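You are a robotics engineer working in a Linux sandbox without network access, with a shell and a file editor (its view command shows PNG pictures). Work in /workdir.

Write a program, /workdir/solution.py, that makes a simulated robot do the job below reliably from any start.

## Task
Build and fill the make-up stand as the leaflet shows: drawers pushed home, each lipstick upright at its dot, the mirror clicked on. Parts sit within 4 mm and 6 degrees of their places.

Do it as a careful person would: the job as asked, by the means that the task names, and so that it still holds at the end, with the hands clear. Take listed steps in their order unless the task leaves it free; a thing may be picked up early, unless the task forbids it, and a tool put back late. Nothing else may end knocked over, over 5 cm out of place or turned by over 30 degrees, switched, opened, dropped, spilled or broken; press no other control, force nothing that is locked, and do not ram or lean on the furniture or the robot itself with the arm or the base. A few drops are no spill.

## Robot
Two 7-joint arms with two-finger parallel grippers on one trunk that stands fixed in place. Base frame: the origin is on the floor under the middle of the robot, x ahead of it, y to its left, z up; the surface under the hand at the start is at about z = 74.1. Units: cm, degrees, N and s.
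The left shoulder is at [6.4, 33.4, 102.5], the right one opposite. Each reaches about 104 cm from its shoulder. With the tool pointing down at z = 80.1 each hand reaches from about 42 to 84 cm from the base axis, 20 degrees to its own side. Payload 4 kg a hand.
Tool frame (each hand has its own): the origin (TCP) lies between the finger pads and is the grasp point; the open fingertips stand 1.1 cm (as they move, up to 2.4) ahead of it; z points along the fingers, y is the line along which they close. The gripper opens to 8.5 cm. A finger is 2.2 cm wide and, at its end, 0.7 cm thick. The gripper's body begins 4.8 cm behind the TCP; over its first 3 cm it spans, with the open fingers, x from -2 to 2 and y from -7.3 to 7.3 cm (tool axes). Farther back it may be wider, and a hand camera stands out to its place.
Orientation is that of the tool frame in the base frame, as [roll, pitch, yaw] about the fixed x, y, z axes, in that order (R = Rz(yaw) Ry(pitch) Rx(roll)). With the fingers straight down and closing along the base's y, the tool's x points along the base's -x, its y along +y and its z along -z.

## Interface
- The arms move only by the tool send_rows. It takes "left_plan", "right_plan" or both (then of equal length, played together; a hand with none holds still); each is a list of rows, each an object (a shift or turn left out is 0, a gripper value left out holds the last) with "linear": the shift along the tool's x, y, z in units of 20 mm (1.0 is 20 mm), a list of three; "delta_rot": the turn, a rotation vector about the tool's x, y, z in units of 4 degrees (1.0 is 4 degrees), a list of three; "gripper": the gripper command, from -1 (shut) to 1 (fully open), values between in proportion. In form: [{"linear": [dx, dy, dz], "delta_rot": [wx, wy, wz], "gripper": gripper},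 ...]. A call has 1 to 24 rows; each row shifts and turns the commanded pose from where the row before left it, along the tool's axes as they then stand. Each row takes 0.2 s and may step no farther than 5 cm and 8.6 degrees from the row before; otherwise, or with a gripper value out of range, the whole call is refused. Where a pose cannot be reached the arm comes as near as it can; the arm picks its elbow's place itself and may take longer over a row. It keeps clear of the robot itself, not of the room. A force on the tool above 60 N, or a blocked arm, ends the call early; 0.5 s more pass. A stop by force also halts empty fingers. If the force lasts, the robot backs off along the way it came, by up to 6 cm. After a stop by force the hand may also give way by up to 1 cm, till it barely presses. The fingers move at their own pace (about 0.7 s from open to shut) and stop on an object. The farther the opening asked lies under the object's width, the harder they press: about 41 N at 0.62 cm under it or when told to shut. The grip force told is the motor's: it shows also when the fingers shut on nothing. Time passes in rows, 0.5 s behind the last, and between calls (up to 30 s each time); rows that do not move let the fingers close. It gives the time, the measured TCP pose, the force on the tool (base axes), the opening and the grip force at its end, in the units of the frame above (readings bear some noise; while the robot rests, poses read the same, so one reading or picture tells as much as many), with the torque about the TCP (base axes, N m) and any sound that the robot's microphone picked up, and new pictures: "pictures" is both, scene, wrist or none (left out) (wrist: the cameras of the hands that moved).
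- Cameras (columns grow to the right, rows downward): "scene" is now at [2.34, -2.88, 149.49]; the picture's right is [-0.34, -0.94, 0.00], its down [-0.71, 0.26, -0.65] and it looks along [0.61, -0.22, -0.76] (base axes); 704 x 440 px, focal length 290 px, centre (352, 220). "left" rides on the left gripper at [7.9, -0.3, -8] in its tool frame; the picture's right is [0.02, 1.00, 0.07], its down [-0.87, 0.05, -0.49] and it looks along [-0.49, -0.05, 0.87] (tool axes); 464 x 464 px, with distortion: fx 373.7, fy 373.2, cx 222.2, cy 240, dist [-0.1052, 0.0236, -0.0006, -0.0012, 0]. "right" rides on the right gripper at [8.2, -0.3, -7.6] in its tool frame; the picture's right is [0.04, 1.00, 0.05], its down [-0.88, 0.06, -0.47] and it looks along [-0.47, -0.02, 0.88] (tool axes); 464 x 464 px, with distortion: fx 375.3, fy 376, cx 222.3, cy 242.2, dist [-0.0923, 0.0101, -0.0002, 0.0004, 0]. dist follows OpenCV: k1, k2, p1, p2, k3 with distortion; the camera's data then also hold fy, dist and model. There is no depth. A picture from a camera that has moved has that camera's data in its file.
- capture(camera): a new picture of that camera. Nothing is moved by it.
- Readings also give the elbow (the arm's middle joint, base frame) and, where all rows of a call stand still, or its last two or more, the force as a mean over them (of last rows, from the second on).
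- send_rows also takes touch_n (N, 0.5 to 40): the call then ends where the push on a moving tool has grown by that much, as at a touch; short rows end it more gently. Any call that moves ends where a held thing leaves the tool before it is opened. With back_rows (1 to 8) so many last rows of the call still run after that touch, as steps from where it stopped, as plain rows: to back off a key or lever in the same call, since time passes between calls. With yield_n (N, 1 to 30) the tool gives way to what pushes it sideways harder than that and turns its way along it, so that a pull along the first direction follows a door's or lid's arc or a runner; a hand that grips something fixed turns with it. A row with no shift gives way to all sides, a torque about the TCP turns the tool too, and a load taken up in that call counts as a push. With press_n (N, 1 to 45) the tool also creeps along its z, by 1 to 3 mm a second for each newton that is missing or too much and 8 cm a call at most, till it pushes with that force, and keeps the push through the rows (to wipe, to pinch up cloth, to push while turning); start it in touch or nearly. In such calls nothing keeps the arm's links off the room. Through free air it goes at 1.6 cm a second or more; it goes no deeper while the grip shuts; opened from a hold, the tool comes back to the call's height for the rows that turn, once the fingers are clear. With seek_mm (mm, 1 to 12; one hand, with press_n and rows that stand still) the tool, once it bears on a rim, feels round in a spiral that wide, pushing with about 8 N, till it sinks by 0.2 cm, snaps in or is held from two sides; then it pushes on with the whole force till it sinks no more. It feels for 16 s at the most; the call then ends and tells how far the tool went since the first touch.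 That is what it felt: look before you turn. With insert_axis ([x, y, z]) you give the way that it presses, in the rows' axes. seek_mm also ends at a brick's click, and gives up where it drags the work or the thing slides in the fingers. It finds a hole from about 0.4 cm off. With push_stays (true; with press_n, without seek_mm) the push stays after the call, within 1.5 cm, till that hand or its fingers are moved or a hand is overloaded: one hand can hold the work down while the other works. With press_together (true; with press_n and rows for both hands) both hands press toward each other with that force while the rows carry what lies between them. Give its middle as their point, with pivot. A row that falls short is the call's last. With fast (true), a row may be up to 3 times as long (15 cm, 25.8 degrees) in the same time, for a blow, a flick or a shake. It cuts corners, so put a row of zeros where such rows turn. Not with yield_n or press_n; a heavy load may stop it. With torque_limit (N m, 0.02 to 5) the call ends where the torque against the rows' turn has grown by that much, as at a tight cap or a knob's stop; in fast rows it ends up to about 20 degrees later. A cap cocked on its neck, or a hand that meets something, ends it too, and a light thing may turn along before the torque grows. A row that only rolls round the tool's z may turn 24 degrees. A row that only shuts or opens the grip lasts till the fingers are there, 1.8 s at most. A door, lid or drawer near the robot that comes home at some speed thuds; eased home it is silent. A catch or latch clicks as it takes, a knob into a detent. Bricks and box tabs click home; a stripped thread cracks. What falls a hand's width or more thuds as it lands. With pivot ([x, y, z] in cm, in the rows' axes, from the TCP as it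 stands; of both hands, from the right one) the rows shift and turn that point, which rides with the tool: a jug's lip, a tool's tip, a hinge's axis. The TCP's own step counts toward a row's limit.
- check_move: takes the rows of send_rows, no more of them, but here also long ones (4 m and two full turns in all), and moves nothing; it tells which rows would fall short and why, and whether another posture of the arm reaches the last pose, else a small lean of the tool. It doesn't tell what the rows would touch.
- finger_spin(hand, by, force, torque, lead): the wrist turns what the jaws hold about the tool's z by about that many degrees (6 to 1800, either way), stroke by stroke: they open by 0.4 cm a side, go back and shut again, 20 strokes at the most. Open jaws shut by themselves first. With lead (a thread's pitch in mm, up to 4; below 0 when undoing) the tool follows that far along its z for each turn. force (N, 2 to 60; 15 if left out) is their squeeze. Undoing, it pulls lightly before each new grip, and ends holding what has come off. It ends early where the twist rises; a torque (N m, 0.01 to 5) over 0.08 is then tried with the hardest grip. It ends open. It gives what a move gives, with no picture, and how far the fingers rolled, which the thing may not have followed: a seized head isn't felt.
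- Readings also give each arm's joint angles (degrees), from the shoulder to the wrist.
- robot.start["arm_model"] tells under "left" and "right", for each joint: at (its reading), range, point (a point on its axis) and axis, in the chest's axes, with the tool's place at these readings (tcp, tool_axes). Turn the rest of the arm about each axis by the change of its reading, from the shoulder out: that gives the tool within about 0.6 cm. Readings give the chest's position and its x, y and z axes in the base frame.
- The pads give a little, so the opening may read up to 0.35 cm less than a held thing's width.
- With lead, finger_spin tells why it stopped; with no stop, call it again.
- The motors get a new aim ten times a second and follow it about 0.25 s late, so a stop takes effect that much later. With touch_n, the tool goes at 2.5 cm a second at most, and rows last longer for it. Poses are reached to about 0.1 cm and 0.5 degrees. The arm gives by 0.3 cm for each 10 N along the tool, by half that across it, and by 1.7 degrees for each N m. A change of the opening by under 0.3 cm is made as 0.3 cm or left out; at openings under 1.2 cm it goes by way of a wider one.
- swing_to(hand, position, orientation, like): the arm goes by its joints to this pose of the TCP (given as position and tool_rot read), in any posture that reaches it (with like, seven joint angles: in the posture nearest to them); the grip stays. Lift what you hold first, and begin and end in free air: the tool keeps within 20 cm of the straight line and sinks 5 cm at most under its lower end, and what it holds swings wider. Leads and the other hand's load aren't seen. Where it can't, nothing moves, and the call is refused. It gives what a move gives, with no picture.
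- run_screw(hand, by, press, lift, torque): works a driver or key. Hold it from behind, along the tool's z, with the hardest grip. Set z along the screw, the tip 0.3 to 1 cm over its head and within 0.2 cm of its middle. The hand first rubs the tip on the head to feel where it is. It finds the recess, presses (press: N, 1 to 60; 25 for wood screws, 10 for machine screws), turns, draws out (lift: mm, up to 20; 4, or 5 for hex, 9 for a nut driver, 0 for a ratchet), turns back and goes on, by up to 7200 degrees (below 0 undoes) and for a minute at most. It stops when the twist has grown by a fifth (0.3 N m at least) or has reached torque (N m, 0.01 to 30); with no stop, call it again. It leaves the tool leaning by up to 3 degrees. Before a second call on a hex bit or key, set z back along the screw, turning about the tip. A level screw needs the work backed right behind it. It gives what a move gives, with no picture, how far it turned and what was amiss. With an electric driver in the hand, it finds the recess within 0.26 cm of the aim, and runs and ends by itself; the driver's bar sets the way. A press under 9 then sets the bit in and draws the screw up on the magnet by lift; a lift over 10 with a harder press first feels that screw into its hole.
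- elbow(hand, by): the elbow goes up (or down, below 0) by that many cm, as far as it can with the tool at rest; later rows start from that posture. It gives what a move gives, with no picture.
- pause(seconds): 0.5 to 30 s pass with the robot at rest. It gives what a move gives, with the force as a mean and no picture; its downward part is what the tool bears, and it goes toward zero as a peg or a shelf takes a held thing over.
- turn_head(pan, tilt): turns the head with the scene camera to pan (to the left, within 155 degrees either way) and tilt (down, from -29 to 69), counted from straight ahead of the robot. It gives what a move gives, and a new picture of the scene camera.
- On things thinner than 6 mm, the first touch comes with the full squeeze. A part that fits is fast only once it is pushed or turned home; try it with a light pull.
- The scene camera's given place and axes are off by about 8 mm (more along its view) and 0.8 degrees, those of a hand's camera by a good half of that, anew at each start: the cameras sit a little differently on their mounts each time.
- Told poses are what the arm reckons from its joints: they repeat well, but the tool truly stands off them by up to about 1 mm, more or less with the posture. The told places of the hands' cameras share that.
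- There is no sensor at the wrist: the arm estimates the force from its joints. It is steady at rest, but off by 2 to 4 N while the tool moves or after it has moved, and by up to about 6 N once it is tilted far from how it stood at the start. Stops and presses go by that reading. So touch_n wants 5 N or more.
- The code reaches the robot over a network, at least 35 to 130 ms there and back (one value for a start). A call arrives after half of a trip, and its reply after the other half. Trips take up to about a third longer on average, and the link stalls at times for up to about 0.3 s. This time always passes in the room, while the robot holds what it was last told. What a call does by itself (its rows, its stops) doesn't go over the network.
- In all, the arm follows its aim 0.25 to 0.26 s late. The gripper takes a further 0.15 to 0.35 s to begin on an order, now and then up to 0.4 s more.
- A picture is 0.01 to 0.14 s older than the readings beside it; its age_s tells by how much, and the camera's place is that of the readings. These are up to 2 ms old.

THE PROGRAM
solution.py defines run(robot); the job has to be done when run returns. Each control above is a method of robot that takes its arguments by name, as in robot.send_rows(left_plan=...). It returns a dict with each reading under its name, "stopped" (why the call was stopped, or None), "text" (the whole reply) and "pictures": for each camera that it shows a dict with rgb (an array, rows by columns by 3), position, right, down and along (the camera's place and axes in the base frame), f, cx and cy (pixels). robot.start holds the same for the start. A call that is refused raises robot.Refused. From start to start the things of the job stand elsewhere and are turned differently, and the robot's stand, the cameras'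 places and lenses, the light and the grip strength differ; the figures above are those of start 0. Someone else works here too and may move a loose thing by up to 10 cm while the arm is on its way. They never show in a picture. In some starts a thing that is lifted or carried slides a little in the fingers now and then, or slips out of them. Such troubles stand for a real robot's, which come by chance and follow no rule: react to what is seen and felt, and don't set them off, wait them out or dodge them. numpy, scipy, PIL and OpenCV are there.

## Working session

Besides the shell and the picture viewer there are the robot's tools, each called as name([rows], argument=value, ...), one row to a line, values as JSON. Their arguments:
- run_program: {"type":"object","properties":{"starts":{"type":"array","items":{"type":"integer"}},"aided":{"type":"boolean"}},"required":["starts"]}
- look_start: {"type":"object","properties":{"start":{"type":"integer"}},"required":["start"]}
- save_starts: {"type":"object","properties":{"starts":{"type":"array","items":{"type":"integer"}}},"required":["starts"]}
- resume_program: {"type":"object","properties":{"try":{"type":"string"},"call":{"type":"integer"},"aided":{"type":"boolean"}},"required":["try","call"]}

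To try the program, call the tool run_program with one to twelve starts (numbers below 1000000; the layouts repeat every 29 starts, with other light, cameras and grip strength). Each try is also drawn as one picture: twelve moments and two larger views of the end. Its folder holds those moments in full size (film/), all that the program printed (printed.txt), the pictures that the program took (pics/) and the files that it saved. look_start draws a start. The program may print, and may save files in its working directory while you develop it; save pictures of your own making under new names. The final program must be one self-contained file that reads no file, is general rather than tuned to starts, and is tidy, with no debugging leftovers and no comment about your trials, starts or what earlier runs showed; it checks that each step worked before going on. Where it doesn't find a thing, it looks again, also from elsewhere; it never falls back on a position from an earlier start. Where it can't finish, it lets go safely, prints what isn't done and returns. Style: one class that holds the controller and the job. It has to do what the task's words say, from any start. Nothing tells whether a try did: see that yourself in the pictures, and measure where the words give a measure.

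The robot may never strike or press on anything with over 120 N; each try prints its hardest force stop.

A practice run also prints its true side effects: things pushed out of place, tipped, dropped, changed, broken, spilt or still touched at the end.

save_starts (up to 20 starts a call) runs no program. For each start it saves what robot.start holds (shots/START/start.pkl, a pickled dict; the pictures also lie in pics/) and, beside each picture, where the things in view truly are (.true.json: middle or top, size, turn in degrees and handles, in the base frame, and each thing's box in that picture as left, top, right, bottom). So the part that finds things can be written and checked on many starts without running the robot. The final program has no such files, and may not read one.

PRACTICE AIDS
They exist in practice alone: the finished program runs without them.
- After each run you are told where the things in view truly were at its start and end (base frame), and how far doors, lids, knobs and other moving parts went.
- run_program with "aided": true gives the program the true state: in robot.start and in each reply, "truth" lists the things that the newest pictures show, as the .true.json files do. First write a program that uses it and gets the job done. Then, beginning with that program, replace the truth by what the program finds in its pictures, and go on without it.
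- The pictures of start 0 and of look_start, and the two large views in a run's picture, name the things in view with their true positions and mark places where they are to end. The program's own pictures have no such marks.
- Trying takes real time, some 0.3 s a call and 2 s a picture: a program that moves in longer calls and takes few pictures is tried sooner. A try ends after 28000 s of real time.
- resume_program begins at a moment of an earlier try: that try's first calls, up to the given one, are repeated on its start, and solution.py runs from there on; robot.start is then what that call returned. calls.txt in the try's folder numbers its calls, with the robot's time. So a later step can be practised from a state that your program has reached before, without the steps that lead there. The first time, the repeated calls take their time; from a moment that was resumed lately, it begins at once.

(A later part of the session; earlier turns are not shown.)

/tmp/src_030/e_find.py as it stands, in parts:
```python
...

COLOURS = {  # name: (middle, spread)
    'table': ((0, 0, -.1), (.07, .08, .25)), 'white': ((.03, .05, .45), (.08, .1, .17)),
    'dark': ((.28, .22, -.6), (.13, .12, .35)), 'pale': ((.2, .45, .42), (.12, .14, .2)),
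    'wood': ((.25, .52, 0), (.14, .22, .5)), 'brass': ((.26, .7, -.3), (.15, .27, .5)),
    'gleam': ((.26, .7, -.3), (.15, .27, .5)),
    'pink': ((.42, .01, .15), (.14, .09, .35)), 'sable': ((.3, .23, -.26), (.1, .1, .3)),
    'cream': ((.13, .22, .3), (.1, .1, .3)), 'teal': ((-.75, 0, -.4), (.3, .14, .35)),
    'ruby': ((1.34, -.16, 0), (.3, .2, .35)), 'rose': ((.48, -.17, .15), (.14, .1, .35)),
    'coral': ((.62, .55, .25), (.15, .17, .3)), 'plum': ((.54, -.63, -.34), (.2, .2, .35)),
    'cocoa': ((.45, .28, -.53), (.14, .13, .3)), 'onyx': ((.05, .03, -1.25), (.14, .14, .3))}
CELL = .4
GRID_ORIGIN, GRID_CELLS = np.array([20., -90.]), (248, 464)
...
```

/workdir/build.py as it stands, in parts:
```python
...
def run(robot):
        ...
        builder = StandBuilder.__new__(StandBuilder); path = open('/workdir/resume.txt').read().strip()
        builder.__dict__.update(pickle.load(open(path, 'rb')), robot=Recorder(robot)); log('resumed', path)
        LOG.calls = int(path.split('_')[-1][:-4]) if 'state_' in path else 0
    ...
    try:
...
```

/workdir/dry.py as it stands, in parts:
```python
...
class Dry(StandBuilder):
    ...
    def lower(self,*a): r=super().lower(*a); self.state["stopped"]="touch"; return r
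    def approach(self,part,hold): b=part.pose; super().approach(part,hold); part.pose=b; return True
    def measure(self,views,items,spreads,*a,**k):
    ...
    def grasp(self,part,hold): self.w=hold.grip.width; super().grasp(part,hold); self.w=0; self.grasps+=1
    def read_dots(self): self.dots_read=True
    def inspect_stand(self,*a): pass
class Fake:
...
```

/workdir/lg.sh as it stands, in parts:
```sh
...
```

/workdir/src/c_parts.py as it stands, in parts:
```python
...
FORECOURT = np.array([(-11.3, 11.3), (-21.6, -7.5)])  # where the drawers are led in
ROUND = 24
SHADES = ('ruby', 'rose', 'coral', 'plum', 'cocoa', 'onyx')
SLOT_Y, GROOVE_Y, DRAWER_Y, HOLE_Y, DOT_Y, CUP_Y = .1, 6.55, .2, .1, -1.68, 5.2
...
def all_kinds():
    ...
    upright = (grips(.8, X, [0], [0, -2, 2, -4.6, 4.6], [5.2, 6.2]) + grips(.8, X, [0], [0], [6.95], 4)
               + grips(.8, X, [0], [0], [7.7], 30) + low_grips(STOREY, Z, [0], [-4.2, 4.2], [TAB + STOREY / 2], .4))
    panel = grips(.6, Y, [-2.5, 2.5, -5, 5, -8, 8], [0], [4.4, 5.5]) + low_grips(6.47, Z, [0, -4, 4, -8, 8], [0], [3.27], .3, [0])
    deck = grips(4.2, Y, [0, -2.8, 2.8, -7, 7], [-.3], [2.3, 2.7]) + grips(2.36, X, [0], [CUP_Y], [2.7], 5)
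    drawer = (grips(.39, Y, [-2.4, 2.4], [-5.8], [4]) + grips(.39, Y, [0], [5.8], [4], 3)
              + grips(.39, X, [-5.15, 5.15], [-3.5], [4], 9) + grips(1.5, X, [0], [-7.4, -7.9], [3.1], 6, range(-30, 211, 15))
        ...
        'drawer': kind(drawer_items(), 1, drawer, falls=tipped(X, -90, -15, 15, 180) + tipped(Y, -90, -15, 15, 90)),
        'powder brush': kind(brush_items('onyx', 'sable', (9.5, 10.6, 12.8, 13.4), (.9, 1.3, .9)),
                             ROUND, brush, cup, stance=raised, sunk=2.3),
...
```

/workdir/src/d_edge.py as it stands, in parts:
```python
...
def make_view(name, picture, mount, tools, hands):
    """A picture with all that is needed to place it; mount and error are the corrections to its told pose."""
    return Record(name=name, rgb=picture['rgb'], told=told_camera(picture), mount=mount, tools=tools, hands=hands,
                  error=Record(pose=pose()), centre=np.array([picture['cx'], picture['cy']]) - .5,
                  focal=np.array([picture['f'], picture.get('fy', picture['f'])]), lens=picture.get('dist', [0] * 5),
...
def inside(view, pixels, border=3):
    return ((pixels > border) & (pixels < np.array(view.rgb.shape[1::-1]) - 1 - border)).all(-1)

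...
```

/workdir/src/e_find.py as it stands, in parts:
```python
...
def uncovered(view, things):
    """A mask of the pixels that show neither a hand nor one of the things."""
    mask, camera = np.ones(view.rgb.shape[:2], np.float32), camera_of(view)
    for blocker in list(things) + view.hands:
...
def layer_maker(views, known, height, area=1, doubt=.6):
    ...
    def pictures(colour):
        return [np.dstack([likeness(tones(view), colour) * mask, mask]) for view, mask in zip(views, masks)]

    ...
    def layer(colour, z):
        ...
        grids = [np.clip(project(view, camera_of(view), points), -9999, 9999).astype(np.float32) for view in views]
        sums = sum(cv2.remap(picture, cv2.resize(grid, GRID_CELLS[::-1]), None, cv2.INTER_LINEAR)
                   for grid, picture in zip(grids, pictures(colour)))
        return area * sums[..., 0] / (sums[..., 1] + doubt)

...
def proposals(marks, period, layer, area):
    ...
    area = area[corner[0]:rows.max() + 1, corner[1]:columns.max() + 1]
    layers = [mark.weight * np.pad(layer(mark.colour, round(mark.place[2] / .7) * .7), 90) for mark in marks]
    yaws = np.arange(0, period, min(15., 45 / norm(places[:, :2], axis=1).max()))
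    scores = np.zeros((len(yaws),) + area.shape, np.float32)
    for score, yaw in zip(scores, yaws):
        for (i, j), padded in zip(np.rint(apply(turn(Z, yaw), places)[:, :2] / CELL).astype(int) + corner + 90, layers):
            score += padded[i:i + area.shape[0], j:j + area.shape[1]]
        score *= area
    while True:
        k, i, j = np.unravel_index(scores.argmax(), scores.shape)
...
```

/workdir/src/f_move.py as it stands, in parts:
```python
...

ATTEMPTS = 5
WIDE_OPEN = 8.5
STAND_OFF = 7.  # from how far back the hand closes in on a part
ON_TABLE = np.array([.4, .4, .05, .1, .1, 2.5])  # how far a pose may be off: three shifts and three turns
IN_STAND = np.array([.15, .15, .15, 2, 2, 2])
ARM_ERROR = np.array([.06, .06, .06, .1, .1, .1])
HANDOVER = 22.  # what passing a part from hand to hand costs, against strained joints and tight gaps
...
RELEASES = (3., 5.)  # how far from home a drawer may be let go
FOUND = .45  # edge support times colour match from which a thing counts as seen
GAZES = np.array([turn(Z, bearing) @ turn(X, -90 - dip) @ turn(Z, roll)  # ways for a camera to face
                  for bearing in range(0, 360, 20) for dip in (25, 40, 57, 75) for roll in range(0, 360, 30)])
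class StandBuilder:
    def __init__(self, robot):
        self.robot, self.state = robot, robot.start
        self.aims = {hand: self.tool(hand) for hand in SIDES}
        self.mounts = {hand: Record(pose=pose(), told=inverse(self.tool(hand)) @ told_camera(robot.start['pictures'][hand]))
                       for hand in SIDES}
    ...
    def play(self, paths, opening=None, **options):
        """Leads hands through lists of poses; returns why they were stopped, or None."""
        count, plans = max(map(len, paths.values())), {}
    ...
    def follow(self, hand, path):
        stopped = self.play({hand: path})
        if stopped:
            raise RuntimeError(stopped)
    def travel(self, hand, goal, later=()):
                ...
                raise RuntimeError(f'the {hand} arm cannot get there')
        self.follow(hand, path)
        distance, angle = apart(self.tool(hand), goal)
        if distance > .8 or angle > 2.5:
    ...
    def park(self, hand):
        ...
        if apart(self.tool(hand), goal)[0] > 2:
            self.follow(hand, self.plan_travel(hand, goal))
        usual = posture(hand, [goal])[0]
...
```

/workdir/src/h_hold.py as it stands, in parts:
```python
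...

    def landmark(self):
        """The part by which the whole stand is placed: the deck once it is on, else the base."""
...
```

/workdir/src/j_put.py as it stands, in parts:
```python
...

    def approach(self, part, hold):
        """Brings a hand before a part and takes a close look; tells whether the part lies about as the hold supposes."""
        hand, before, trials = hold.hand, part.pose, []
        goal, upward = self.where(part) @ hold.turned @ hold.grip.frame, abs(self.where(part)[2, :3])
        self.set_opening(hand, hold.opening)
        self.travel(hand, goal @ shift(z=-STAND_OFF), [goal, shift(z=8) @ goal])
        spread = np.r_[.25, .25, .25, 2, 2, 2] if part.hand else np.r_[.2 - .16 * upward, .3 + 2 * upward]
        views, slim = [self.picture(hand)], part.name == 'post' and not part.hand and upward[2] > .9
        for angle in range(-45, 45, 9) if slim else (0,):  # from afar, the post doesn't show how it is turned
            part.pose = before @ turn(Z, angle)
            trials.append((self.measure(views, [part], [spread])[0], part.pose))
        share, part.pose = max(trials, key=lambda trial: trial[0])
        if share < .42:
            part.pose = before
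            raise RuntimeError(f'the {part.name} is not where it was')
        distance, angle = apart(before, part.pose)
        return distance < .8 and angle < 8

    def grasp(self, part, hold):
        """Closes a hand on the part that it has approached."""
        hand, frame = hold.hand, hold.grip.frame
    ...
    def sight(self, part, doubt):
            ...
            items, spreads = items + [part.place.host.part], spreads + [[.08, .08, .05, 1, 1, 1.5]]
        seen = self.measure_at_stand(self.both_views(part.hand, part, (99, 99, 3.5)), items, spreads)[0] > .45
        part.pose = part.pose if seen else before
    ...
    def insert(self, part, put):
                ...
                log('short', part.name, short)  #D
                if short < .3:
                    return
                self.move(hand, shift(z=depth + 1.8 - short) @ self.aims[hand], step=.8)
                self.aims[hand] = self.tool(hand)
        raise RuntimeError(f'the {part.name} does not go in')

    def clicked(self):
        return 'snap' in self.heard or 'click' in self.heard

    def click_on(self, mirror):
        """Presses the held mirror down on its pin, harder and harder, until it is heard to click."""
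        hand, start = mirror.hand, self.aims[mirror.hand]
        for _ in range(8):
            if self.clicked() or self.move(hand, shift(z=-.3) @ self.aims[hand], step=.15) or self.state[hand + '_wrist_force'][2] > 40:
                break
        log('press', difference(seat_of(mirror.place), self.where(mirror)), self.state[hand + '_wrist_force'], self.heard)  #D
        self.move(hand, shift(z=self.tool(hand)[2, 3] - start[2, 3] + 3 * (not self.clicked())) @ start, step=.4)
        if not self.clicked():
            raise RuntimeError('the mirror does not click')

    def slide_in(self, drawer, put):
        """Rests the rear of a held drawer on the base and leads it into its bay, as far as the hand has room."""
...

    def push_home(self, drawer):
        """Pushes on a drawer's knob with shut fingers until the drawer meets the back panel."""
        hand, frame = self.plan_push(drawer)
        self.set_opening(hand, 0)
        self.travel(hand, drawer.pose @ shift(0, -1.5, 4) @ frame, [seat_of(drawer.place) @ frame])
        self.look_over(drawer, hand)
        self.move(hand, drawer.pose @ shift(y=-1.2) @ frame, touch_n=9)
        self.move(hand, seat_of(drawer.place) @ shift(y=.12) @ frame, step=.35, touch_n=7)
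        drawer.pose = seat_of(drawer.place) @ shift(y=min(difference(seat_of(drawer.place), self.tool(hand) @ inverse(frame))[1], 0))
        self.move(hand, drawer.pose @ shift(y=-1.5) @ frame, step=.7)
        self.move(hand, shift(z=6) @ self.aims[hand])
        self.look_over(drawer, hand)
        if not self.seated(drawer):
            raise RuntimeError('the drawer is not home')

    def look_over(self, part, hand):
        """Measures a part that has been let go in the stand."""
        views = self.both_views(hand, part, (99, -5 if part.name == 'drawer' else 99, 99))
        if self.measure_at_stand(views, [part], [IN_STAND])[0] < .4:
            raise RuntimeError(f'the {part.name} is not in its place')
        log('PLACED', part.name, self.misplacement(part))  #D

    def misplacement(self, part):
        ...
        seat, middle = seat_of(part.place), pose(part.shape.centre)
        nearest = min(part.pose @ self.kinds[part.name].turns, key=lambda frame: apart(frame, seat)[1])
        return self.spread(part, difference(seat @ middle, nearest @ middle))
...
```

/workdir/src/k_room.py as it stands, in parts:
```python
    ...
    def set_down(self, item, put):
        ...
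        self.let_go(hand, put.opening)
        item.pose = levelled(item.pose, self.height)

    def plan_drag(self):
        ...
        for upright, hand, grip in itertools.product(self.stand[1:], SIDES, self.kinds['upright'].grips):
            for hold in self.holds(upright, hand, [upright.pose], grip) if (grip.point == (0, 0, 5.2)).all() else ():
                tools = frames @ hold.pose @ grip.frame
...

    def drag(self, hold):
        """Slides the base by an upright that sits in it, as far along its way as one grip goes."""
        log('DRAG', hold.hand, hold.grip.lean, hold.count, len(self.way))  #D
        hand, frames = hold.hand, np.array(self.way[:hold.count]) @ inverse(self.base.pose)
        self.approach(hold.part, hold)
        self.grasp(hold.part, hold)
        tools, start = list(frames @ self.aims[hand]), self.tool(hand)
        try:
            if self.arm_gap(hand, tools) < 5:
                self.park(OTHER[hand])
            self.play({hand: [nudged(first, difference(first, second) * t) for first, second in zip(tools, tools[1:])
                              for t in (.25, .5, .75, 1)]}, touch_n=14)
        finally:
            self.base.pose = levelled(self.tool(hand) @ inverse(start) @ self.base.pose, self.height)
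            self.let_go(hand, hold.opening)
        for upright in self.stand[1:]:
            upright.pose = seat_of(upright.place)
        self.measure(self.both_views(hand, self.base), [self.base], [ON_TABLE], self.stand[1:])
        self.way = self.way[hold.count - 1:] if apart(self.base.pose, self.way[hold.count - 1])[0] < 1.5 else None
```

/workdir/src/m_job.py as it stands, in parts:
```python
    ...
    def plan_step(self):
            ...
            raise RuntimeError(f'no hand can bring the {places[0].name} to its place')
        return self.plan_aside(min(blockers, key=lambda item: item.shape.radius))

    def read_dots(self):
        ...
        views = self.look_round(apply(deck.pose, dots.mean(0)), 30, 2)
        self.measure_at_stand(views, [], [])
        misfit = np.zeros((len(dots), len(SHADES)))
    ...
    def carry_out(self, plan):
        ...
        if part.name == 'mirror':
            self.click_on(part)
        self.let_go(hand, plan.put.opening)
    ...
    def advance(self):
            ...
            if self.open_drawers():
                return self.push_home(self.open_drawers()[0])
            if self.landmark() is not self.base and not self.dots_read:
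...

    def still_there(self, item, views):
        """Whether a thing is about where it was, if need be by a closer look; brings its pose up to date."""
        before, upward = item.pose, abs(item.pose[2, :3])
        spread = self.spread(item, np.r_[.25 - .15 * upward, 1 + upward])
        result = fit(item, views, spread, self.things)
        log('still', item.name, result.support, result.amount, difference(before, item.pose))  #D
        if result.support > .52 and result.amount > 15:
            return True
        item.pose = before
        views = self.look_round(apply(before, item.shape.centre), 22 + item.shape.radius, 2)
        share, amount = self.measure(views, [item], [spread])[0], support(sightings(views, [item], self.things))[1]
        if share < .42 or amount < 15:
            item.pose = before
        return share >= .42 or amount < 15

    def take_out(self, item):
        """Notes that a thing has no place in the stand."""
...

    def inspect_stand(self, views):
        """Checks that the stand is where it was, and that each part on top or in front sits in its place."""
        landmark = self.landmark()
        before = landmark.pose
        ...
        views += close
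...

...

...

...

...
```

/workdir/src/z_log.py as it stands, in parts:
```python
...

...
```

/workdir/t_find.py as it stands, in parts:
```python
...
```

View /workdir/v/a.jpg

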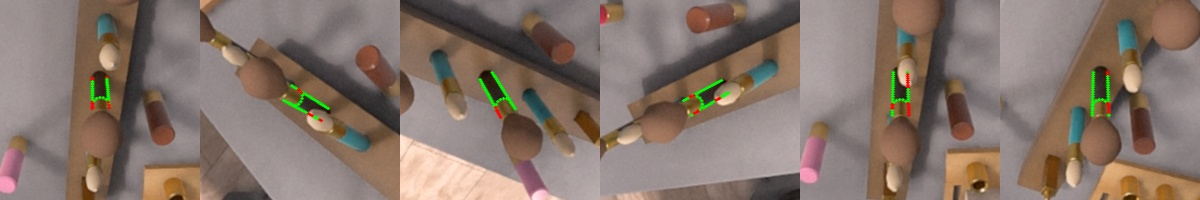

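```bash
cd /workdir && cat > t1.py <<'E'
import os; os.environ['OMP_NUM_THREADS']=os.environ['OPENBLAS_NUM_THREADS']='1'
from t_find import *
import collections
def one(run):
    c=min(int(f.split('_')[-1][:-4]) for f in glob.glob(f'runs/{run}/state_*.pkl') if pickle.load(open(f,'rb'))['stand'])
    p=at(run,c); V=tape_views(p,run,c); out=collections.defaultdict(list); sup={}
    for t in p.things:
        b=t.shape; sup[t.name]=support(sightings(V,[t],p.things))[0]
        if b.radius>7.5: continue
        for v in V:
            P=apply(t.pose,b.skin); C=camera_of(v); s0=(b.skin[:,2]>t.sunk)&((b.normals@t.pose[:3,:3].T*unit(C[:3,3]-P)).sum(1)>.3)&visible(v,P,p.things,t)
            for c in set(b.colours[s0])-{''}: out[t.name,c].append(sample(tones(v),project(v,C,P[s0&(b.colours==c)])))
    return {k:(np.median(np.vstack(o),0),likeness(np.vstack(o),k[1]).mean(),sup[k[0]]) for k,o in out.items()}
import multiprocessing as mp
with mp.Pool(2) as P: R=P.map(one,[f[5:] for f in sorted(glob.glob('runs/029_*')+glob.glob('runs/03*'))])
for k in sorted(R[0]):
    if 'lip' in k[0] and k[1]=='brass' and 'ruby' not in k[0]: continue
    M=np.array([r[k][0] for r in R]); L=np.sort([r[k][1] for r in R]); log(k[0][:6],k[1],M.mean(0),M.std(0),np.array(COLOURS[k[1]][0]),'like',L[:2],np.median(L),'sup',min(r[k][2] for r in R))
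E
python t1.py | cut -d' ' -f3-
```

```text
cocoa  cocoa [0.4 0.23 -0.46] [0.06 0.04 0.14] [0.45 0.28 -0.53] like [0.61 0.63] 0.72 sup 0.70
coral  coral [0.61 0.46 0.26] [0.04 0.13 0.14] [0.62 0.55 0.25] like [0.57 0.57] 0.78 sup 0.69
mirror brass [0.19 0.52 -0.1] [0.04 0.09 0.09] [0.26 0.7 -0.3] like [0.84 0.84] 0.88 sup 0.51
onyx l onyx [0.03 0.01 -1.08] [0.02 0.01 0.14] [0.05 0.03 -1.25] like [0.64 0.72] 0.81 sup 0.63
plum l plum [0.47 -0.54 -0.32] [0.1 0.07 0.19] [0.54 -0.63 -0.34] like [0.67 0.71] 0.78 sup 0.55
post brass [0.3 0.68 -0.42] [0.06 0.15 0.07] [0.26 0.7 -0.3] like [0.68 0.73] 0.82 sup 0.61
powder brass [0.25 0.56 -0.31] [0.04 0.09 0.11] [0.26 0.7 -0.3] like [0.93 0.94] 0.96 sup 0.62
powder onyx [0.2 0.15 -1.26] [0.04 0.05 0.13] [0.05 0.03 -1.25] like [0.45 0.49] 0.61 sup 0.62
powder sable [0.31 0.22 -0.28] [0.03 0.05 0.11] [0.3 0.23 -0.26] like [0.66 0.67] 0.77 sup 0.62
rose l rose [0.47 -0.18 0.21] [0.03 0.04 0.14] [0.48 -0.17 0.15] like [0.79 0.81] 0.84 sup 0.68
ruby l brass [0.21 0.42 -0.33] [0.03 0.06 0.16] [0.26 0.7 -0.3] like [0.83 0.87] 0.90 sup 0.73
ruby l ruby [1.2 -0.15 0.01] [0.15 0.14 0.17] [1.34 -0.16 0] like [0.35 0.62] 0.69 sup 0.73
shadow brass [0.24 0.5 -0.34] [0.03 0.09 0.14] [0.26 0.7 -0.3] like [0.74 0.74] 0.85 sup 0.65
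shadow cream [0.14 0.21 0.17] [0.02 0.03 0.19] [0.13 0.22 0.3] like [0.75 0.84] 0.93 sup 0.65
shadow teal [-0.67 0.04 -0.58] [0.12 0.06 0.14] [-0.75 0 -0.4] like [0.74 0.78] 0.84 sup 0.65
uprigh wood [0.28 0.49 -0.09] [0.05 0.05 0.13] [0.25 0.52 0] like [0.87 0.88] 0.95 sup 0.74
```

```bash
cd /workdir && cat > e1.py <<'E'
from sub import *
s=open('src/e_find.py').read(); a=s.index("COLOURS = {"); b=s.index("CELL = .4")
open('src/e_find.py','w').write(s[:a]+'''COLOURS = {  # name: (middle, spread)
    'table': ((0, 0, -.1), (.07, .08, .25)), 'white': ((.03, .05, .45), (.08, .1, .17)),
    'dark': ((.28, .22, -.6), (.13, .12, .35)), 'pale': ((.2, .45, .42), (.12, .14, .2)),
    'wood': ((.25, .52, 0), (.14, .22, .5)), 'brass': ((.25, .62, -.3), (.15, .27, .5)),
    'gleam': ((.26, .7, -.3), (.15, .27, .5)), 'ebony': ((.19, .15, -1.22), (.14, .15, .3)),
    'pink': ((.42, .01, .15), (.14, .09, .35)), 'sable': ((.3, .23, -.26), (.1, .1, .3)),
    'cream': ((.14, .21, .22), (.1, .1, .3)), 'teal': ((-.7, .03, -.55), (.3, .14, .35)),
    'ruby': ((1.22, -.15, 0), (.33, .24, .35)), 'rose': ((.48, -.17, .18), (.14, .1, .35)),
    'coral': ((.61, .49, .25), (.15, .2, .3)), 'plum': ((.49, -.57, -.32), (.2, .2, .35)),
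    'cocoa': ((.43, .26, -.49), (.14, .13, .3)), 'onyx': ((.04, .02, -1.15), (.14, .14, .3))}
'''+s[b:])
sub('c',"brush_items('onyx', 'sable'","brush_items('ebony', 'sable'")
sub('c',"""    deck = grips(4.2, Y, [0, -2.8, 2.8, -7, 7], [-.3], [2.3, 2.7]) + grips(2.36, X, [0], [CUP_Y], [2.7], 5)
""","""    deck = (grips(4.2, Y, [0, -2.8, 2.8, -7, 7], [-.3], [2.3]) + grips(4.2, Y, [0, -2.8, 2.8, -7, 7], [-.3], [2.7], 4)
            + grips(2.36, X, [0], [CUP_Y], [2.7, 3.1], 1, range(-65, 66, 5)))
""")
sub('c',"""               + grips(.8, X, [0], [0], [7.7], 30) + low_grips(STOREY, Z, [0], [-4.2, 4.2], [TAB + STOREY / 2], .4))
""","""               + grips(.8, X, [0], [0], [DEEP_GRIP], 8) + grips(.8, X, [0], [0], [7.7], 30)
               + low_grips(STOREY, Z, [0], [-4.2, 4.2], [TAB + STOREY / 2], .4))
""")
sub('c',"ROUND = 24\n","ROUND = 24  # the number of ways round in which a round part is tried\nDEEP_GRIP = 2.7  # how low an upright is held to slide the base by it\n")
sub('f',"FOUND = .45  # edge support times colour match from which a thing counts as seen\n","FOUND = .43  # edge support times colour match from which a thing counts as seen\nSURE = .5  # edge support from which a measurement counts\n")
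sub('f','"""Leads hands through lists of poses; returns why they were stopped, or None."""','"""Leads hands through lists of poses; tells whether they were stopped as the options ask."""')
sub('f',"""                self.aims[hand] = self.tool(hand)
        return self.state['stopped']
""","""                self.aims[hand] = self.tool(hand)
        if self.state['stopped'] and (not options or 'left the tool' in self.state['stopped']):
            raise RuntimeError(self.state['stopped'].split(';')[0])
        return bool(self.state['stopped'])
""")
redef('f','follow','')
sub('f',"        self.follow(hand, path)\n","        self.play({hand: path})\n")
sub('f',"self.follow(hand, self.plan_travel(hand, goal))","self.play({hand: self.plan_travel(hand, goal)})")
sub('h',"""    def landmark(self):""",'''    def best_guess(self, views, item, guesses, spread):
        """Puts a thing at the guess that the views bear out best; the first has the benefit of the doubt."""
        trials, others = [], excluding(self.things, [item])
        for guess in guesses:
            item.pose = guess
            if not trials or not self.overlaps(item, others):
                result = fit(item, views, self.spread(item, spread), others)
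                trials.append((result.support * result.amount / (result.amount + 8) + .04 * (not trials), item.pose))
        item.pose = max(trials, key=lambda trial: trial[0])[1]

    def landmark(self):''')
redef('h','measure_at_stand','''
    def measure_at_stand(self, views, items, spreads, doubt=1):
        """Measures things together with the stand, and returns the support of each."""
        landmark, before = self.landmark(), [part.pose for part in self.stand + items]
        riders, spread = excluding(self.stand, items + [landmark]), [.2 * doubt, .2 * doubt, .05, .1, .1, .8 * doubt]
        *shares, share = self.measure(views, items + [landmark], spreads + [spread], riders)
        if share < SURE:
            for part, frame in zip(self.stand + items, before):
                part.pose = frame
            raise RuntimeError('the stand is not where it was')
        return shares

    def shift_stand(self, change):
        for part in self.stand:
            part.pose = change @ part.pose
''')
sub('f',"""ON_TABLE = np.array([.4, .4, .05, .1, .1, 2.5])  # how far a pose may be off: three shifts and three turns
IN_STAND = np.array([.15, .15, .15, 2, 2, 2])
""","""IN_STAND = np.array([.15, .15, .15, 2, 2, 2])  # how far a pose may be off: three shifts and three turns
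""")
redef('j','approach','''
    def approach(self, part, hold):
        """Brings a hand before a part and takes a close look; tells whether the part lies about as the hold supposes."""
        hand, before = hold.hand, part.pose
        goal, upward = self.where(part) @ hold.turned @ hold.grip.frame, abs(self.where(part)[2, :3])
        self.set_opening(hand, hold.opening)
        self.travel(hand, goal @ shift(z=-STAND_OFF), [goal, shift(z=8) @ goal])
        spread = np.r_[.25, .25, .25, 2, 2, 2] if part.hand else np.r_[.2 - .16 * upward, .3 + 2 * upward]
        views = [self.picture(hand)]
        if part.name == 'post' and not part.hand and upward[2] > .9:  # from afar, it doesn't show how it is turned
            self.best_guess(views, part, [before @ turn(Z, wrapped(angle, 90)) for angle in range(0, 90, 9)], spread)
        elif not part.sunk and not excluding([part], self.loose()):  # shifted along its own edges, it looks much the same
            shifts = [before @ pose(axis * way) for axis in np.eye(3)[upward < .1] for way in np.arange(-10.5, 11)]
            self.best_guess(views, part, [before] + shifts, spread)
        if self.measure(views, [part], [spread])[0] < SURE - .1 * (self.kinds[part.name].symmetry > 2):
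            part.pose = before
            raise RuntimeError(f'the {part.name} is not where it was')
        distance, angle = apart(before, part.pose)
        return distance < .8 and angle < 8
''')
sub('j',"items, spreads)[0] > .45","items, spreads)[0] > SURE")
sub('j',"""                if short < .3:
                    return
""","""                if short < .3 and (depth > TAB * self.scale or not self.sight(part, 1) or self.seated(part)):
                    return
""")
redef('j','click_on','''
    def click_on(self, mirror):
        """Presses the held mirror down on its pin, harder and harder, until it is heard to click."""
        hand, start = mirror.hand, self.aims[mirror.hand]
        for _ in range(8):
            if not self.clicked() and self.state[hand + '_wrist_force'][2] < 40:
                self.move(hand, shift(z=-.3) @ self.aims[hand], step=.15)
        log('press', difference(seat_of(mirror.place), self.where(mirror)), self.state[hand + '_wrist_force'], self.heard)  #D
        self.move(hand, shift(z=self.tool(hand)[2, 3] - start[2, 3] + 3 * (not self.clicked())) @ start, step=.4)
        if not self.clicked():
            raise RuntimeError('the mirror does not click')
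''')
redef('j','push_home','''
    def push_home(self, drawer):
        """Pushes on a drawer's knob with shut fingers until the drawer meets the back panel."""
        def poise(*later):
            self.set_opening(hand, 0)
            self.travel(hand, drawer.pose @ shift(0, -1.5, 4) @ frame, later)

        hand, frame = self.plan_push(drawer)
        poise(seat_of(drawer.place) @ frame)
        self.look_over(drawer, hand)
        poise()
        if not self.move(hand, drawer.pose @ shift(y=-1.2) @ frame, touch_n=9):
            home = seat_of(drawer.place)
            self.move(hand, home @ shift(y=.12) @ frame, step=.35, touch_n=7)
            drawer.pose = home @ shift(y=min(difference(home, self.tool(hand) @ inverse(frame))[1], 0))
            self.move(hand, drawer.pose @ shift(y=-1.5) @ frame, step=.7)
        self.move(hand, shift(z=6) @ self.aims[hand])
        self.look_over(drawer, hand)
        if not self.seated(drawer):
            raise RuntimeError('the drawer is not home')
''')
sub('j',"[IN_STAND])[0] < .4:","[IN_STAND])[0] < SURE:")
sub('j',"nearest = min(part.pose @ self.kinds","nearest = min(self.where(part) @ self.kinds")
sub('k',"(grip.point == (0, 0, 5.2)).all()","grip.point[2] == DEEP_GRIP and abs(grip.lean) < 45")
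redef('k','drag','''
    def drag(self, hold):
        """Slides the base by an upright that sits in it, as far along its way as one grip goes.
        If the upright comes out of its slot, it stays in the hand to be put in again."""
        log('DRAG', hold.hand, hold.grip.lean, hold.count, len(self.way))  #D
        part, hand, way = hold.part, hold.hand, self.way
        self.approach(part, hold)
        self.grasp(part, hold)
        self.take_out(part)
        self.plan, self.way = Record(part=part, take=hold, put=hold, failures=0), None
        tools, start = list(np.array(way[:hold.count]) @ inverse(self.base.pose) @ self.aims[hand]), self.tool(hand)
        if self.arm_gap(hand, tools) < 5:
            self.park(OTHER[hand])
        self.play({hand: [nudged(first, difference(first, second) * t) for first, second in zip(tools, tools[1:])
                          for t in (.25, .5, .75, 1)]}, touch_n=14)
        self.shift_stand(levelled(self.tool(hand) @ inverse(start) @ self.base.pose, self.height) @ inverse(self.base.pose))
        self.measure_at_stand(self.both_views(hand, self.base), [part], [self.in_hand_spread(part)], 3)
        if self.seated(part):
            self.let_go(hand, hold.opening)
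            self.put_in(part)
        else:
            self.move(hand, shift(z=3) @ self.aims[hand], step=.8)
        if apart(self.base.pose, way[hold.count - 1])[0] < 1.5:
            self.way = way[hold.count - 1:]
''')
redef('k','plan_aside','''
    def free_spots(self, item, stance, angles):
        """Poses of a thing on the free table, out of the stand's way and off its forecourt, and their costs."""
        others = KDTree(np.vstack([points for other, points in self.floor_plan() if other is not item]))
        outline, way = np.unique(np.round(apply(stance, item.shape.skin) * [1, 1, 0]), axis=0), self.way or [self.base.pose]
        here, options = levelled(self.where(item), self.height), []
        for x, y, angle in itertools.product(range(40, 96, 2), range(-60, 61, 2), angles):
            spot = pose((x, y, self.height), here[:3, :3]) @ turn(Z, angle)
            points = apply(spot, outline)[:, :2]
            inland = self.margins[cells_of(points)].min()
            if inland > 1.5 and others.query((x, y))[0] > 2.5:
                gap = min(others.query(points)[0].min(), plan_gaps(way, points, FOOTPRINT * self.scale).min(),
                          plan_gaps(way[-1:], points, FORECOURT * self.scale).min() + 3 * bool(item.hand))
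                stretch = min(norm((spot[:3, 3] - shoulder(hand))[:2]) for hand in SIDES if item.hand != OTHER[hand])
                if gap > 1.8:
                    options.append((spot @ stance, 30 / min(gap, 6) + .15 * apart(here, spot)[0] + .02 * abs(angle)
                                    + .6 * max(10 - inland, 0) + .5 * max(abs(stretch - 52) - 12, 0)))
        if not options:
            raise RuntimeError(f'there is no room for the {item.name}')
        return zip(*sorted(options, key=lambda option: option[1])[:150:1 + min(len(options) // 50, 2)])

    def plan_aside(self, item):
        """A plan to stand a thing on a free spot; if there is none, the thing stays for good."""
        item.stays = True
        spots, costs = self.free_spots(item, pose(), (0, -45, 45, 90) if item.name == 'drawer' else (0,))
        plan = self.plan_carry(item, spots, lambda hold: costs[hold.place])
        if not plan:
            raise RuntimeError(f'no hand can put the {item.name} aside')
        log('ASIDE', item.name, plan.put.pose)  #D
        item.place, item.stays = None, False
        return plan
''')
sub('k',"        item.pose = levelled(item.pose, self.height)\n","        item.pose, item.sunk = put.pose, 0.\n")
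redef('m','lay_down','''
    def lay_down(self, item):
        """Puts a held thing on a free spot of the table, standing or else lying."""
        for fall in [pose()] + [fall for fall in self.kinds[item.name].falls if abs(fall[2, 2]) < .1]:
            spots, costs = self.free_spots(item, resting(item.shape, fall), range(-180, 180, 30))
            put = self.best_hold(item, self.holds(item, item.hand, spots, item.grip), self.obstacles(),
                                 extra=lambda hold: costs[hold.place])
            if put:
                return self.set_down(item, put)
        raise RuntimeError(f'the {item.name} cannot be put down')

    def withdraw(self, hand):
        """Lets go of what a hand holds, at worst where it first bears on something, and takes the arm out of the way."""
        for item in self.held(hand):
            with contextlib.suppress(*self.troubles):
                self.lay_down(item)
        with contextlib.suppress(*self.troubles):
            if self.held(hand):
                self.move(hand, shift(z=self.height + 3 - self.aims[hand][2, 3]) @ self.aims[hand], step=.5, touch_n=7)
                self.let_go(hand, self.opening(hand) + 2)
            self.park(hand)
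''')
redef('m','inspect_stand','''
    def inspect_stand(self, views):
        """Checks that the stand is where it was, and that each part on top or in front sits in its place."""
        landmark = self.landmark()
        before, parts = landmark.pose, list(itertools.takewhile(lambda part: part is not landmark, self.stand[::-1]))
        close = self.look_round(before[:3, 3] + 3 * Z, 36, 4)
        views += close
        after = landmark.pose if self.still_there(landmark, close) else None
        if after is None:
            known, self.things = self.things, excluding(self.things, self.stand)
            try:
                after = self.find(landmark.name, views, before[:3, 3], [(shift(z=before[2, 3] - self.height), 0.)]).pose
            finally:
                self.things = known
        landmark.pose = before
        self.shift_stand(after @ inverse(before))
        self.measure_at_stand(close, [], [])
        covered = any(deck.pose[2, 3] > self.height + STOREY for deck in self.loose('deck'))
        for part in () if covered else parts:
            if not self.still_there(part, close):
                self.lose(part)
            elif not self.seated(part) and part.name not in ('drawer', 'mirror'):
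                log('UNSEATED', part.name, self.misplacement(part))  #D
                self.take_out(part)
''')
redef('m','still_there','''
    def still_there(self, item, views):
        """Whether a thing is about where it was, if need be by a closer look; brings its pose up to date."""
        before, upward = item.pose, abs(item.pose[2, :3])
        spread = self.spread(item, np.r_[.25 - .15 * upward, 1 + upward])
        result = fit(item, views, spread, self.things)
        log('still', item.name, result.support, result.amount, difference(before, item.pose))  #D
        if result.support > SURE + .1 and result.amount > 15:
            return True
        item.pose = before
        views = self.look_round(apply(before, item.shape.centre), 22 + item.shape.radius, 2)
        if self.measure(views, [item], [spread])[0] > SURE:
            return True
        item.pose = before
        return support(sightings(views, [item], self.things))[1] < 15
''')
redef('m','find_again','''
    def find_again(self, item, views):
        """Finds a thing that has gone from where it was, be it standing, leaning, lying or fallen into its seat."""
        kind, near = self.kinds[item.name], np.r_[apply(item.pose, item.shape.centre)[:2], self.height + 2]
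        close = self.look_round(near, 32, 3)
        views += close
        if self.awaited(item) and apart(item.pose, seat_of(item.place))[0] < 13:
            outs = range(13 if item.name == 'drawer' else 1)
            self.best_guess(close, item, [seat_of(item.place) @ shift(y=-out) for out in outs], 2 * IN_STAND)
            if self.measure(close, [item], [IN_STAND])[0] > SURE + .05:
                return self.things.append(item)
        stances = [(kind.stance, kind.sunk)] + [(resting(kind.shape, fall), 0.) for fall in kind.falls]
        stances += [(shift(z=BASE_TOP) @ stance, 0.) for stance, _ in stances if abs(stance[2, 2]) < .1]
        found = self.find(item.name, views, near, stances, height_doubt=.4, tilt_doubt=6)
        log('REFOUND', found.name, found.pose)  #D
        log_fit(self, 'refound', views[-3:], [found])  #D

    def awaited(self, item):
        """Whether the place that a thing was last meant for is ready and free."""
        return item.place and item.place.host.part and not item.place.part
''')
redef('m','take_stock','''
    def take_stock(self):
        """Looks at the whole table again after a mishap, and finds what has fallen or has been moved."""
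        for hand in SIDES:
            for item in self.held(hand) if self.opening(hand) < .06 else ():
                self.lose(item)
        for hand in sorted(SIDES, key=lambda side: len(self.held(side))):
            self.park(hand)
        views = self.sweep()
        self.inspect_stand(views)
        for item in self.loose():
            if item.name != 'leaflet' and not self.still_there(item, views):
                self.lose(item)
        while self.lost:
            self.find_again(self.lost[0], views)
            self.lost.pop(0)
        for item in filter(self.awaited, self.loose()):
            in_bay = item.name == 'drawer' and (abs(self.misplacement(item)) < [1, 12.5, 1, 12, 5, 8]).all()
            if in_bay or self.seated(item) and (item.name != 'mirror' or self.clicked()):
                self.put_in(item)
        if self.way and len(self.way) > 1:
            self.way = None
        for item in self.held('left') + self.held('right'):
            if self.plan.failures > 2 or item.place and item.place.step > self.open_places()[0].step:
                self.lay_down(item)
''')
redef('m','run','''
    def run(self):
        checked, mishaps = False, []  # for each mishap, how many parts were in place
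        while not checked and mishaps.count(len(self.stand)) < ATTEMPTS and len(mishaps) < 5 * ATTEMPTS:
            try:
                if mishaps and self.stand:
                    self.take_stock()
                self.work()
                checked = True
            except self.troubles as trouble:
                print(f'Mishap: {trouble}.')
                log('MISHAP', trouble, '>'.join(f.name for f in traceback.extract_tb(trouble.__traceback__)[1:])); log_point(self, 'mishap')  #D
                mishaps.append(len(self.stand))
                if self.plan:
                    self.plan.take.grip.cost += 4
                    self.plan.failures += 1
        for hand in sorted(SIDES, key=lambda side: -len(self.held(side))):
            self.withdraw(hand)
        undone = [item.name for item in self.open_drawers() + self.open_places()] if self.stand else ['the whole stand']
        undone = undone[:1] + [f'{len(undone) - 1} more'] * (len(undone) > 1)  #D
        print('The stand is built and filled.' if checked else f'Not done: {", ".join(undone) or "the last check"}.')
''')
sub('f',"ATTEMPTS = 5\n","ATTEMPTS = 4  # at each step\n")
sub('f',"        self.robot, self.state = robot, robot.start\n","        self.robot, self.state = robot, robot.start\n        self.troubles = RuntimeError, LookupError, ValueError, robot.Refused\n")
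sub('z',"if k != 'robot'}","if k not in ('robot', 'troubles')}",2)
sub('build.py',"robot=Recorder(robot));","robot=Recorder(robot), troubles=(RuntimeError, LookupError, ValueError, robot.Refused));")
sub('dry.py',"    def read_dots(self)","    def best_guess(self,*a): pass\n    def read_dots(self)")
E
python e1.py && python build.py && grep -n ON_TABLE src/*.py; python dry.py 5 6 7 10 21 25 2 9
```

```text
2217 lines
5: 19/19 grasps 20 drags 1 rows 2205 43s deck27 faults [5.3]  
6: 19/19 grasps 20 drags 1 rows 2546 44s  faults []  
7: 19/19 grasps 23 drags 1 rows 2635 51s  faults [7.1]  
10: 19/19 grasps 20 drags 0 rows 2344 44s back28H faults []  
21: 19/19 grasps 21 drags 1 rows 2405 57s deck54H faults [5.1]  
25: 19/19 grasps 19 drags 0 rows 2318 42s  faults []  
2: 19/19 grasps 20 drags 1 rows 2474 60s  faults [7.7, 7.7, 4.1, 5.2]  
9: 19/19 grasps 22 drags 1 rows 2855 62s deck44H drawer43 faults [9.9, 5.9, 5.9]  
```

run_program(starts=[5,6,7,10,11,12,15,16,17,18,19,21])

```text
start 5: the simulator could not run this start; take another

start 6: the program did not end by itself; ended at 20 s after 22 calls; force stops 0; side effects: none; picture: runs/031_start6/film.png
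truly, at the start (base frame, cm): make-up stand base middle [70.1, 14.7, 74.7], turned 104.0 degrees; upright panel middle [57.5, 60.6, 78.1], turned 100.0 degrees; upright panel middle [58.1, 56.7, 78.1], turned 100.0 degrees; upright panel middle [58.8, 52.8, 78.1], turned -80.0 degrees; white back panel middle [55.3, 65.7, 77.7], turned -172.0 degrees; pink drawer middle [48.6, 30.5, 76.7], turned -77.0 degrees; pink drawer middle [66.5, 38.1, 76.7], turned -56.0 degrees; top deck middle [88.4, -17.0, 75.8], turned 153.0 degrees; ruby lipstick middle [65.0, -27.3, 77.6], turned 71.0 degrees; rose lipstick middle [63.6, -17.6, 77.6], turned 42.0 degrees; coral lipstick middle [75.0, -1.9, 77.6], turned -17.0 degrees; plum lipstick middle [69.2, -4.6, 77.6], turned -105.0 degrees; cocoa lipstick middle [60.3, -0.4, 77.6], turned 167.0 degrees; onyx lipstick middle [65.0, -9.6, 77.6], turned -68.0 degrees; black powder brush middle [54.1, -3.5, 81.1], turned -117.0 degrees; teal shadow brush middle [55.3, -7.8, 80.3], turned -36.0 degrees
truly, at the end (base frame, cm): make-up stand base middle [70.1, 14.7, 74.7], turned 104.0 degrees; upright panel middle [57.5, 60.6, 78.1], turned 100.0 degrees; upright panel middle [58.1, 56.7, 78.1], turned 100.0 degrees; upright panel middle [58.8, 52.8, 78.1], turned -80.0 degrees; white back panel middle [55.3, 65.7, 77.7], turned -172.0 degrees; pink drawer middle [48.6, 30.5, 76.7], turned -77.0 degrees; pink drawer middle [66.5, 38.1, 76.7], turned -56.0 degrees; top deck middle [88.4, -17.0, 75.8], turned 153.0 degrees; ruby lipstick middle [65.0, -27.3, 77.6], turned 71.0 degrees; rose lipstick middle [63.6, -17.6, 77.6], turned 42.0 degrees; coral lipstick middle [75.0, -1.9, 77.6], turned -17.0 degrees; plum lipstick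 middle [69.2, -4.6, 77.6], turned -105.0 degrees; cocoa lipstick middle [60.3, -0.4, 77.6], turned 167.0 degrees; onyx lipstick middle [65.0, -9.6, 77.6], turned -68.0 degrees; black powder brush middle [54.1, -3.5, 81.1], turned -117.0 degrees; teal shadow brush middle [55.3, -7.8, 80.3], turned -36.0 degrees

start 7: the simulator could not run this start; take another

start 10: the simulator could not run this start; take another

start 11: the simulator could not run this start; take another

start 12: the simulator could not run this start; take another

start 15: the simulator could not run this start; take another

start 16: the simulator could not run this start; take another

start 17: the simulator could not run this start; take another

start 18: the program ran to its end; ended at 1251 s after 627 calls; force stops 0; side effects: none; picture: runs/031_start18/film.png
truly, at the start (base frame, cm): make-up stand base middle [71.5, 5.4, 74.7], turned 117.0 degrees; upright panel middle [64.3, 42.9, 78.0], turned 77.0 degrees; upright panel middle [63.4, 39.2, 78.0], turned 77.0 degrees; upright panel middle [62.6, 36.9, 78.0], turned 75.0 degrees; white back panel middle [65.2, 46.7, 77.6], turned -13.0 degrees; pink drawer middle [55.6, 23.8, 76.7], turned -103.0 degrees; pink drawer middle [74.8, 28.0, 76.7], turned -97.0 degrees; top deck middle [88.5, -18.2, 75.8], turned -136.0 degrees; ruby lipstick middle [61.4, -11.8, 77.5], turned -66.0 degrees; rose lipstick middle [72.8, -14.6, 77.5], turned 93.0 degrees; coral lipstick middle [78.5, -35.9, 77.5], turned -32.0 degrees; plum lipstick middle [64.7, -22.8, 77.5], turned -172.0 degrees; cocoa lipstick middle [73.4, -34.6, 77.5], turned -154.0 degrees; onyx lipstick middle [73.4, -27.8, 77.5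], turned -88.0 degrees; black powder brush middle [58.7, -18.5, 80.9], turned -162.0 degrees; teal shadow brush middle [59.5, -37.8, 80.1], turned 124.0 degrees
truly, at the end (base frame, cm): make-up stand base middle [62.8, 8.0, 74.7], turned -156.0 degrees; upright panel middle [52.5, 3.2, 78.2], turned -156.0 degrees; upright panel middle [62.9, 7.9, 78.2], turned 24.0 degrees; pink drawer middle [57.3, 6.3, 78.0], turned -156.0 degrees; pink drawer middle [67.7, 11.0, 78.0], turned -156.0 degrees; top deck middle [63.1, 7.6, 82.8], turned -156.0 degrees; ruby lipstick middle [70.8, 11.5, 85.7], turned -57.0 degrees; rose lipstick middle [67.8, 10.0, 85.7], turned 118.0 degrees; coral lipstick middle [64.5, 8.6, 85.7], turned 23.0 degrees; plum lipstick middle [61.3, 7.1, 85.7], turned 108.0 degrees; cocoa lipstick middle [58.1, 5.7, 85.7], turned -10.0 degrees; onyx lipstick middle [55.1, 4.3, 85.7], turned -48.0 degrees; black powder brush middle [56.2, -0.6, 88.3], turned -93.0 degrees; teal shadow brush middle [60.1, 1.1, 87.5], turned 163.0 degrees; teal shadow brush middle [69.9, 5.6, 87.5], turned 14.0 degrees; black powder brush middle [73.8, 7.3, 88.3], turned -99.0 degrees
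The stand is built and filled.
calls 627 real 1821

start 19: the simulator could not run this start; take another

start 21: the simulator could not run this start; take another
```

```bash
cd /workdir; free -m; cat /sys/fs/cgroup/memory.max /sys/fs/cgroup/memory.events /sys/fs/cgroup/memory.peak 2>/dev/null; df -h . | tail -1; du -sh runs; ls runs | grep 031; tail -3 runs/031_start6/log.txt | cut -c1-200; ps aux --sort=-rss | head -5 | cut -c1-150
```

```text
               total        used        free      shared  buff/cache   available
Mem:            3984         357        3387          13         465        3627
Swap:              0           0           0
/dev/vda        252G  6.3G   75G   8% /
4.1G	runs
031_start10
031_start11
031_start12
031_start15
031_start16
031_start17
031_start18
031_start19
031_start21
031_start5
031_start6
031_start7
20 18s    . l 7 [51.07 8 111.98] err [0.07 0 -0.02] 0.40 F [-1.3 3.5 -0.4] open 8.52  
20 18s    . r 6 [50.94 -52.04 111.96] err [-0.06 -0.04 -0.04] 0.14 F [-0.7 0.4 0.7] open 8.47  
22 32s likeliest base 0.58 6 [69.73 14.94 74.13]
USER       PID %CPU %MEM    VSZ   RSS TTY      STAT START   TIME COMMAND
root         1  0.5  0.3  66232 14012 ?        S<Ll 12:09   1:42 /process_api --firecracker-init --addr 0.0.0.0:2024 --max-ws-buffer-size 32768 --bloc
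agent    22727  0.0  0.1   7112  4216 ?        R    17:17   0:00 ps aux --sort=-rss
agent    22729  0.0  0.0   7696  3368 ?        S    17:17   0:00 cut -c1-150
```

```bash
cd /workdir && cat > t2.py <<'E'
import os; os.environ['OMP_NUM_THREADS']=os.environ['OPENBLAS_NUM_THREADS']='1'
from t_find import *
import resource,dev
out=[]; dev.log=lambda *a: out.append(f'{a[1][:4]} {a[2]:.2f}') if a[0]=='likeliest' else 0
t0=time.time(); p=StandBuilder(Replay(sys.argv[1]))
print('init',resource.getrusage(0).ru_maxrss//1024)
try: p.survey()
except EOFError as e: print('diverged',e)
print(*out); print(resource.getrusage(0).ru_maxrss//1024,'MB',time.time()-t0)
E
python t2.py 031_start18; cat > e1.py <<'E'
from sub import *
sub('e',"""    mask, camera = np.ones(view.rgb.shape[:2], np.float32), camera_of(view)""","""    mask, camera = np.ones(view.smooth.shape[:2], np.uint8), camera_of(view)""")
sub('d',"np.array(view.rgb.shape[1::-1])","np.array(view.smooth.shape[1::-1])")
sub('d',"""    return Record(name=name, rgb=picture['rgb'], told=told_camera(picture), mount=mount, tools=tools, hands=hands,
""","""    return Record(name=name, told=told_camera(picture), mount=mount, tools=tools, hands=hands,
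                  rgb=picture['rgb'],  #D
""")
sub('e',"np.dstack([likeness(tones(view), colour) * mask, mask]) for","np.dstack([np.uint8(255 * likeness(tones(view), colour)) * mask, 255 * mask])\n                for")
sub('e',"""        sums = sum(cv2.remap(picture, cv2.resize(grid, GRID_CELLS[::-1]), None, cv2.INTER_LINEAR)
                   for grid, picture in zip(grids, pictures(colour)))
        return area * sums[..., 0] / (sums[..., 1] + doubt)""","""        sums = sum(np.float32(cv2.remap(picture, cv2.resize(grid, GRID_CELLS[::-1]), None, cv2.INTER_LINEAR))
                   for grid, picture in zip(grids, pictures(colour)))
        return area * sums[..., 0] / (sums[..., 1] + 255 * doubt)""")
sub('e',"""    layers = [mark.weight * np.pad(layer(mark.colour, round(mark.place[2] / .7) * .7), 90) for mark in marks]
""","")
sub('e',"""    for score, yaw in zip(scores, yaws):
        for (i, j), padded in zip(np.rint(apply(turn(Z, yaw), places)[:, :2] / CELL).astype(int) + corner + 90, layers):
            score += padded[i:i + area.shape[0], j:j + area.shape[1]]
        score *= area
""","""    turns = np.array([turn(Z, yaw)[:2, :3] for yaw in yaws])
    for mark in marks:
        padded = mark.weight * np.pad(layer(mark.colour, round(mark.place[2] / .7) * .7), 90)
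        for score, (i, j) in zip(scores, np.rint(turns @ mark.place / CELL).astype(int) + corner + 90):
            score += padded[i:i + area.shape[0], j:j + area.shape[1]]
    scores *= area
""")
E
python e1.py; python t2.py 031_start18; cp runs/031_start18/world.pkl w/18.pkl; rm -rf runs/031_start{5,6,7,10,11,12,15,16,17,19,21}; ./lg.sh 031_start18 0 999 | grep -A4 'DRAG' | cut -c1-170
```

```text
init 156
base 0.79 deck 0.70 draw 0.80 draw 0.76 base 0.79 deck 0.70 draw 0.82 draw 0.77 leaf 0.77 upri 0.79 back 0.65 upri 0.80 upri 0.80 ruby 0.55 rose 0.64 cora 0.64 plum 0.54 coco 0.43 coco 0.45 onyx 0.59 powd 0.55 powd 0.48 shad 0.58 shad 0.57 post 0.39 post 0.50 mirr 0.55
534 MB 50.61827540397644
init 156
base 0.79 deck 0.70 draw 0.80 draw 0.76 base 0.79 deck 0.70 draw 0.82 draw 0.77 leaf 0.77 upri 0.79 back 0.65 upri 0.80 upri 0.80 ruby 0.55 rose 0.64 cora 0.64 plum 0.54 coco 0.43 coco 0.45 onyx 0.59 powd 0.55 powd 0.48 shad 0.58 shad 0.57 post 0.39 post 0.50 mirr 0.55
384 MB 41.43294548988342
73 DRAG left 0 16 16
77 measure upright 0.72 [-0.03 0.03 -0.02 -0.04 0.11 -0.03]
86 measure upright 0.58 [0.01 -0.16 -0.25 -1.57 0.01 -0.19] base 0.83 [0.02 0.08 -0.01 -0.03 -0.01 -0.21] [-0.03 -0.01 -0.02 0 -0.03 -0.01]
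88 POINT 2
88 jobs [14, 14, 10, 24, 10, 26, 10, 26, 42, 30, 28, 28, 30, 42, 16, 16, 17, 17, 8, 14]
--
88 DRAG left 0 13 13
92 measure upright 0.65 [-0.05 0.13 0.01 -0.03 -0.23 0.18]
98 measure upright 0.62 [-0.01 0.06 0.27 1.78 -0.06 0.09] base 0.80 [-0.04 -0.04 -0.02 -0.04 0 0.42] [-0.04 -0.02 -0.01 -0.01 -0.01 -0.02]
100 POINT 2
100 jobs [14, 14, 10, 24, 10, 26, 10, 26, 42, 30, 28, 28, 30, 42, 16, 16, 17, 17, 8, 14]
--
100 DRAG left 0 13 13
104 measure upright 0.66 [-0.06 0.21 0 0.07 -0.1 -0.44]
111 measure upright 0.73 [0 0.06 -0.1 -0.19 -0.02 -0.42] base 0.77 [-0.02 0.19 -0.02 0.02 0.04 -0.4] [0.01 -0.01 -0.05 0.01 -0.01 0.03]
113 POINT 2
113 CHOSEN upright left [0 2 6.2] 10 6.65 1.50 left [0 2 6.2] 10 1.16 3.20 meet None cost 7.81
```

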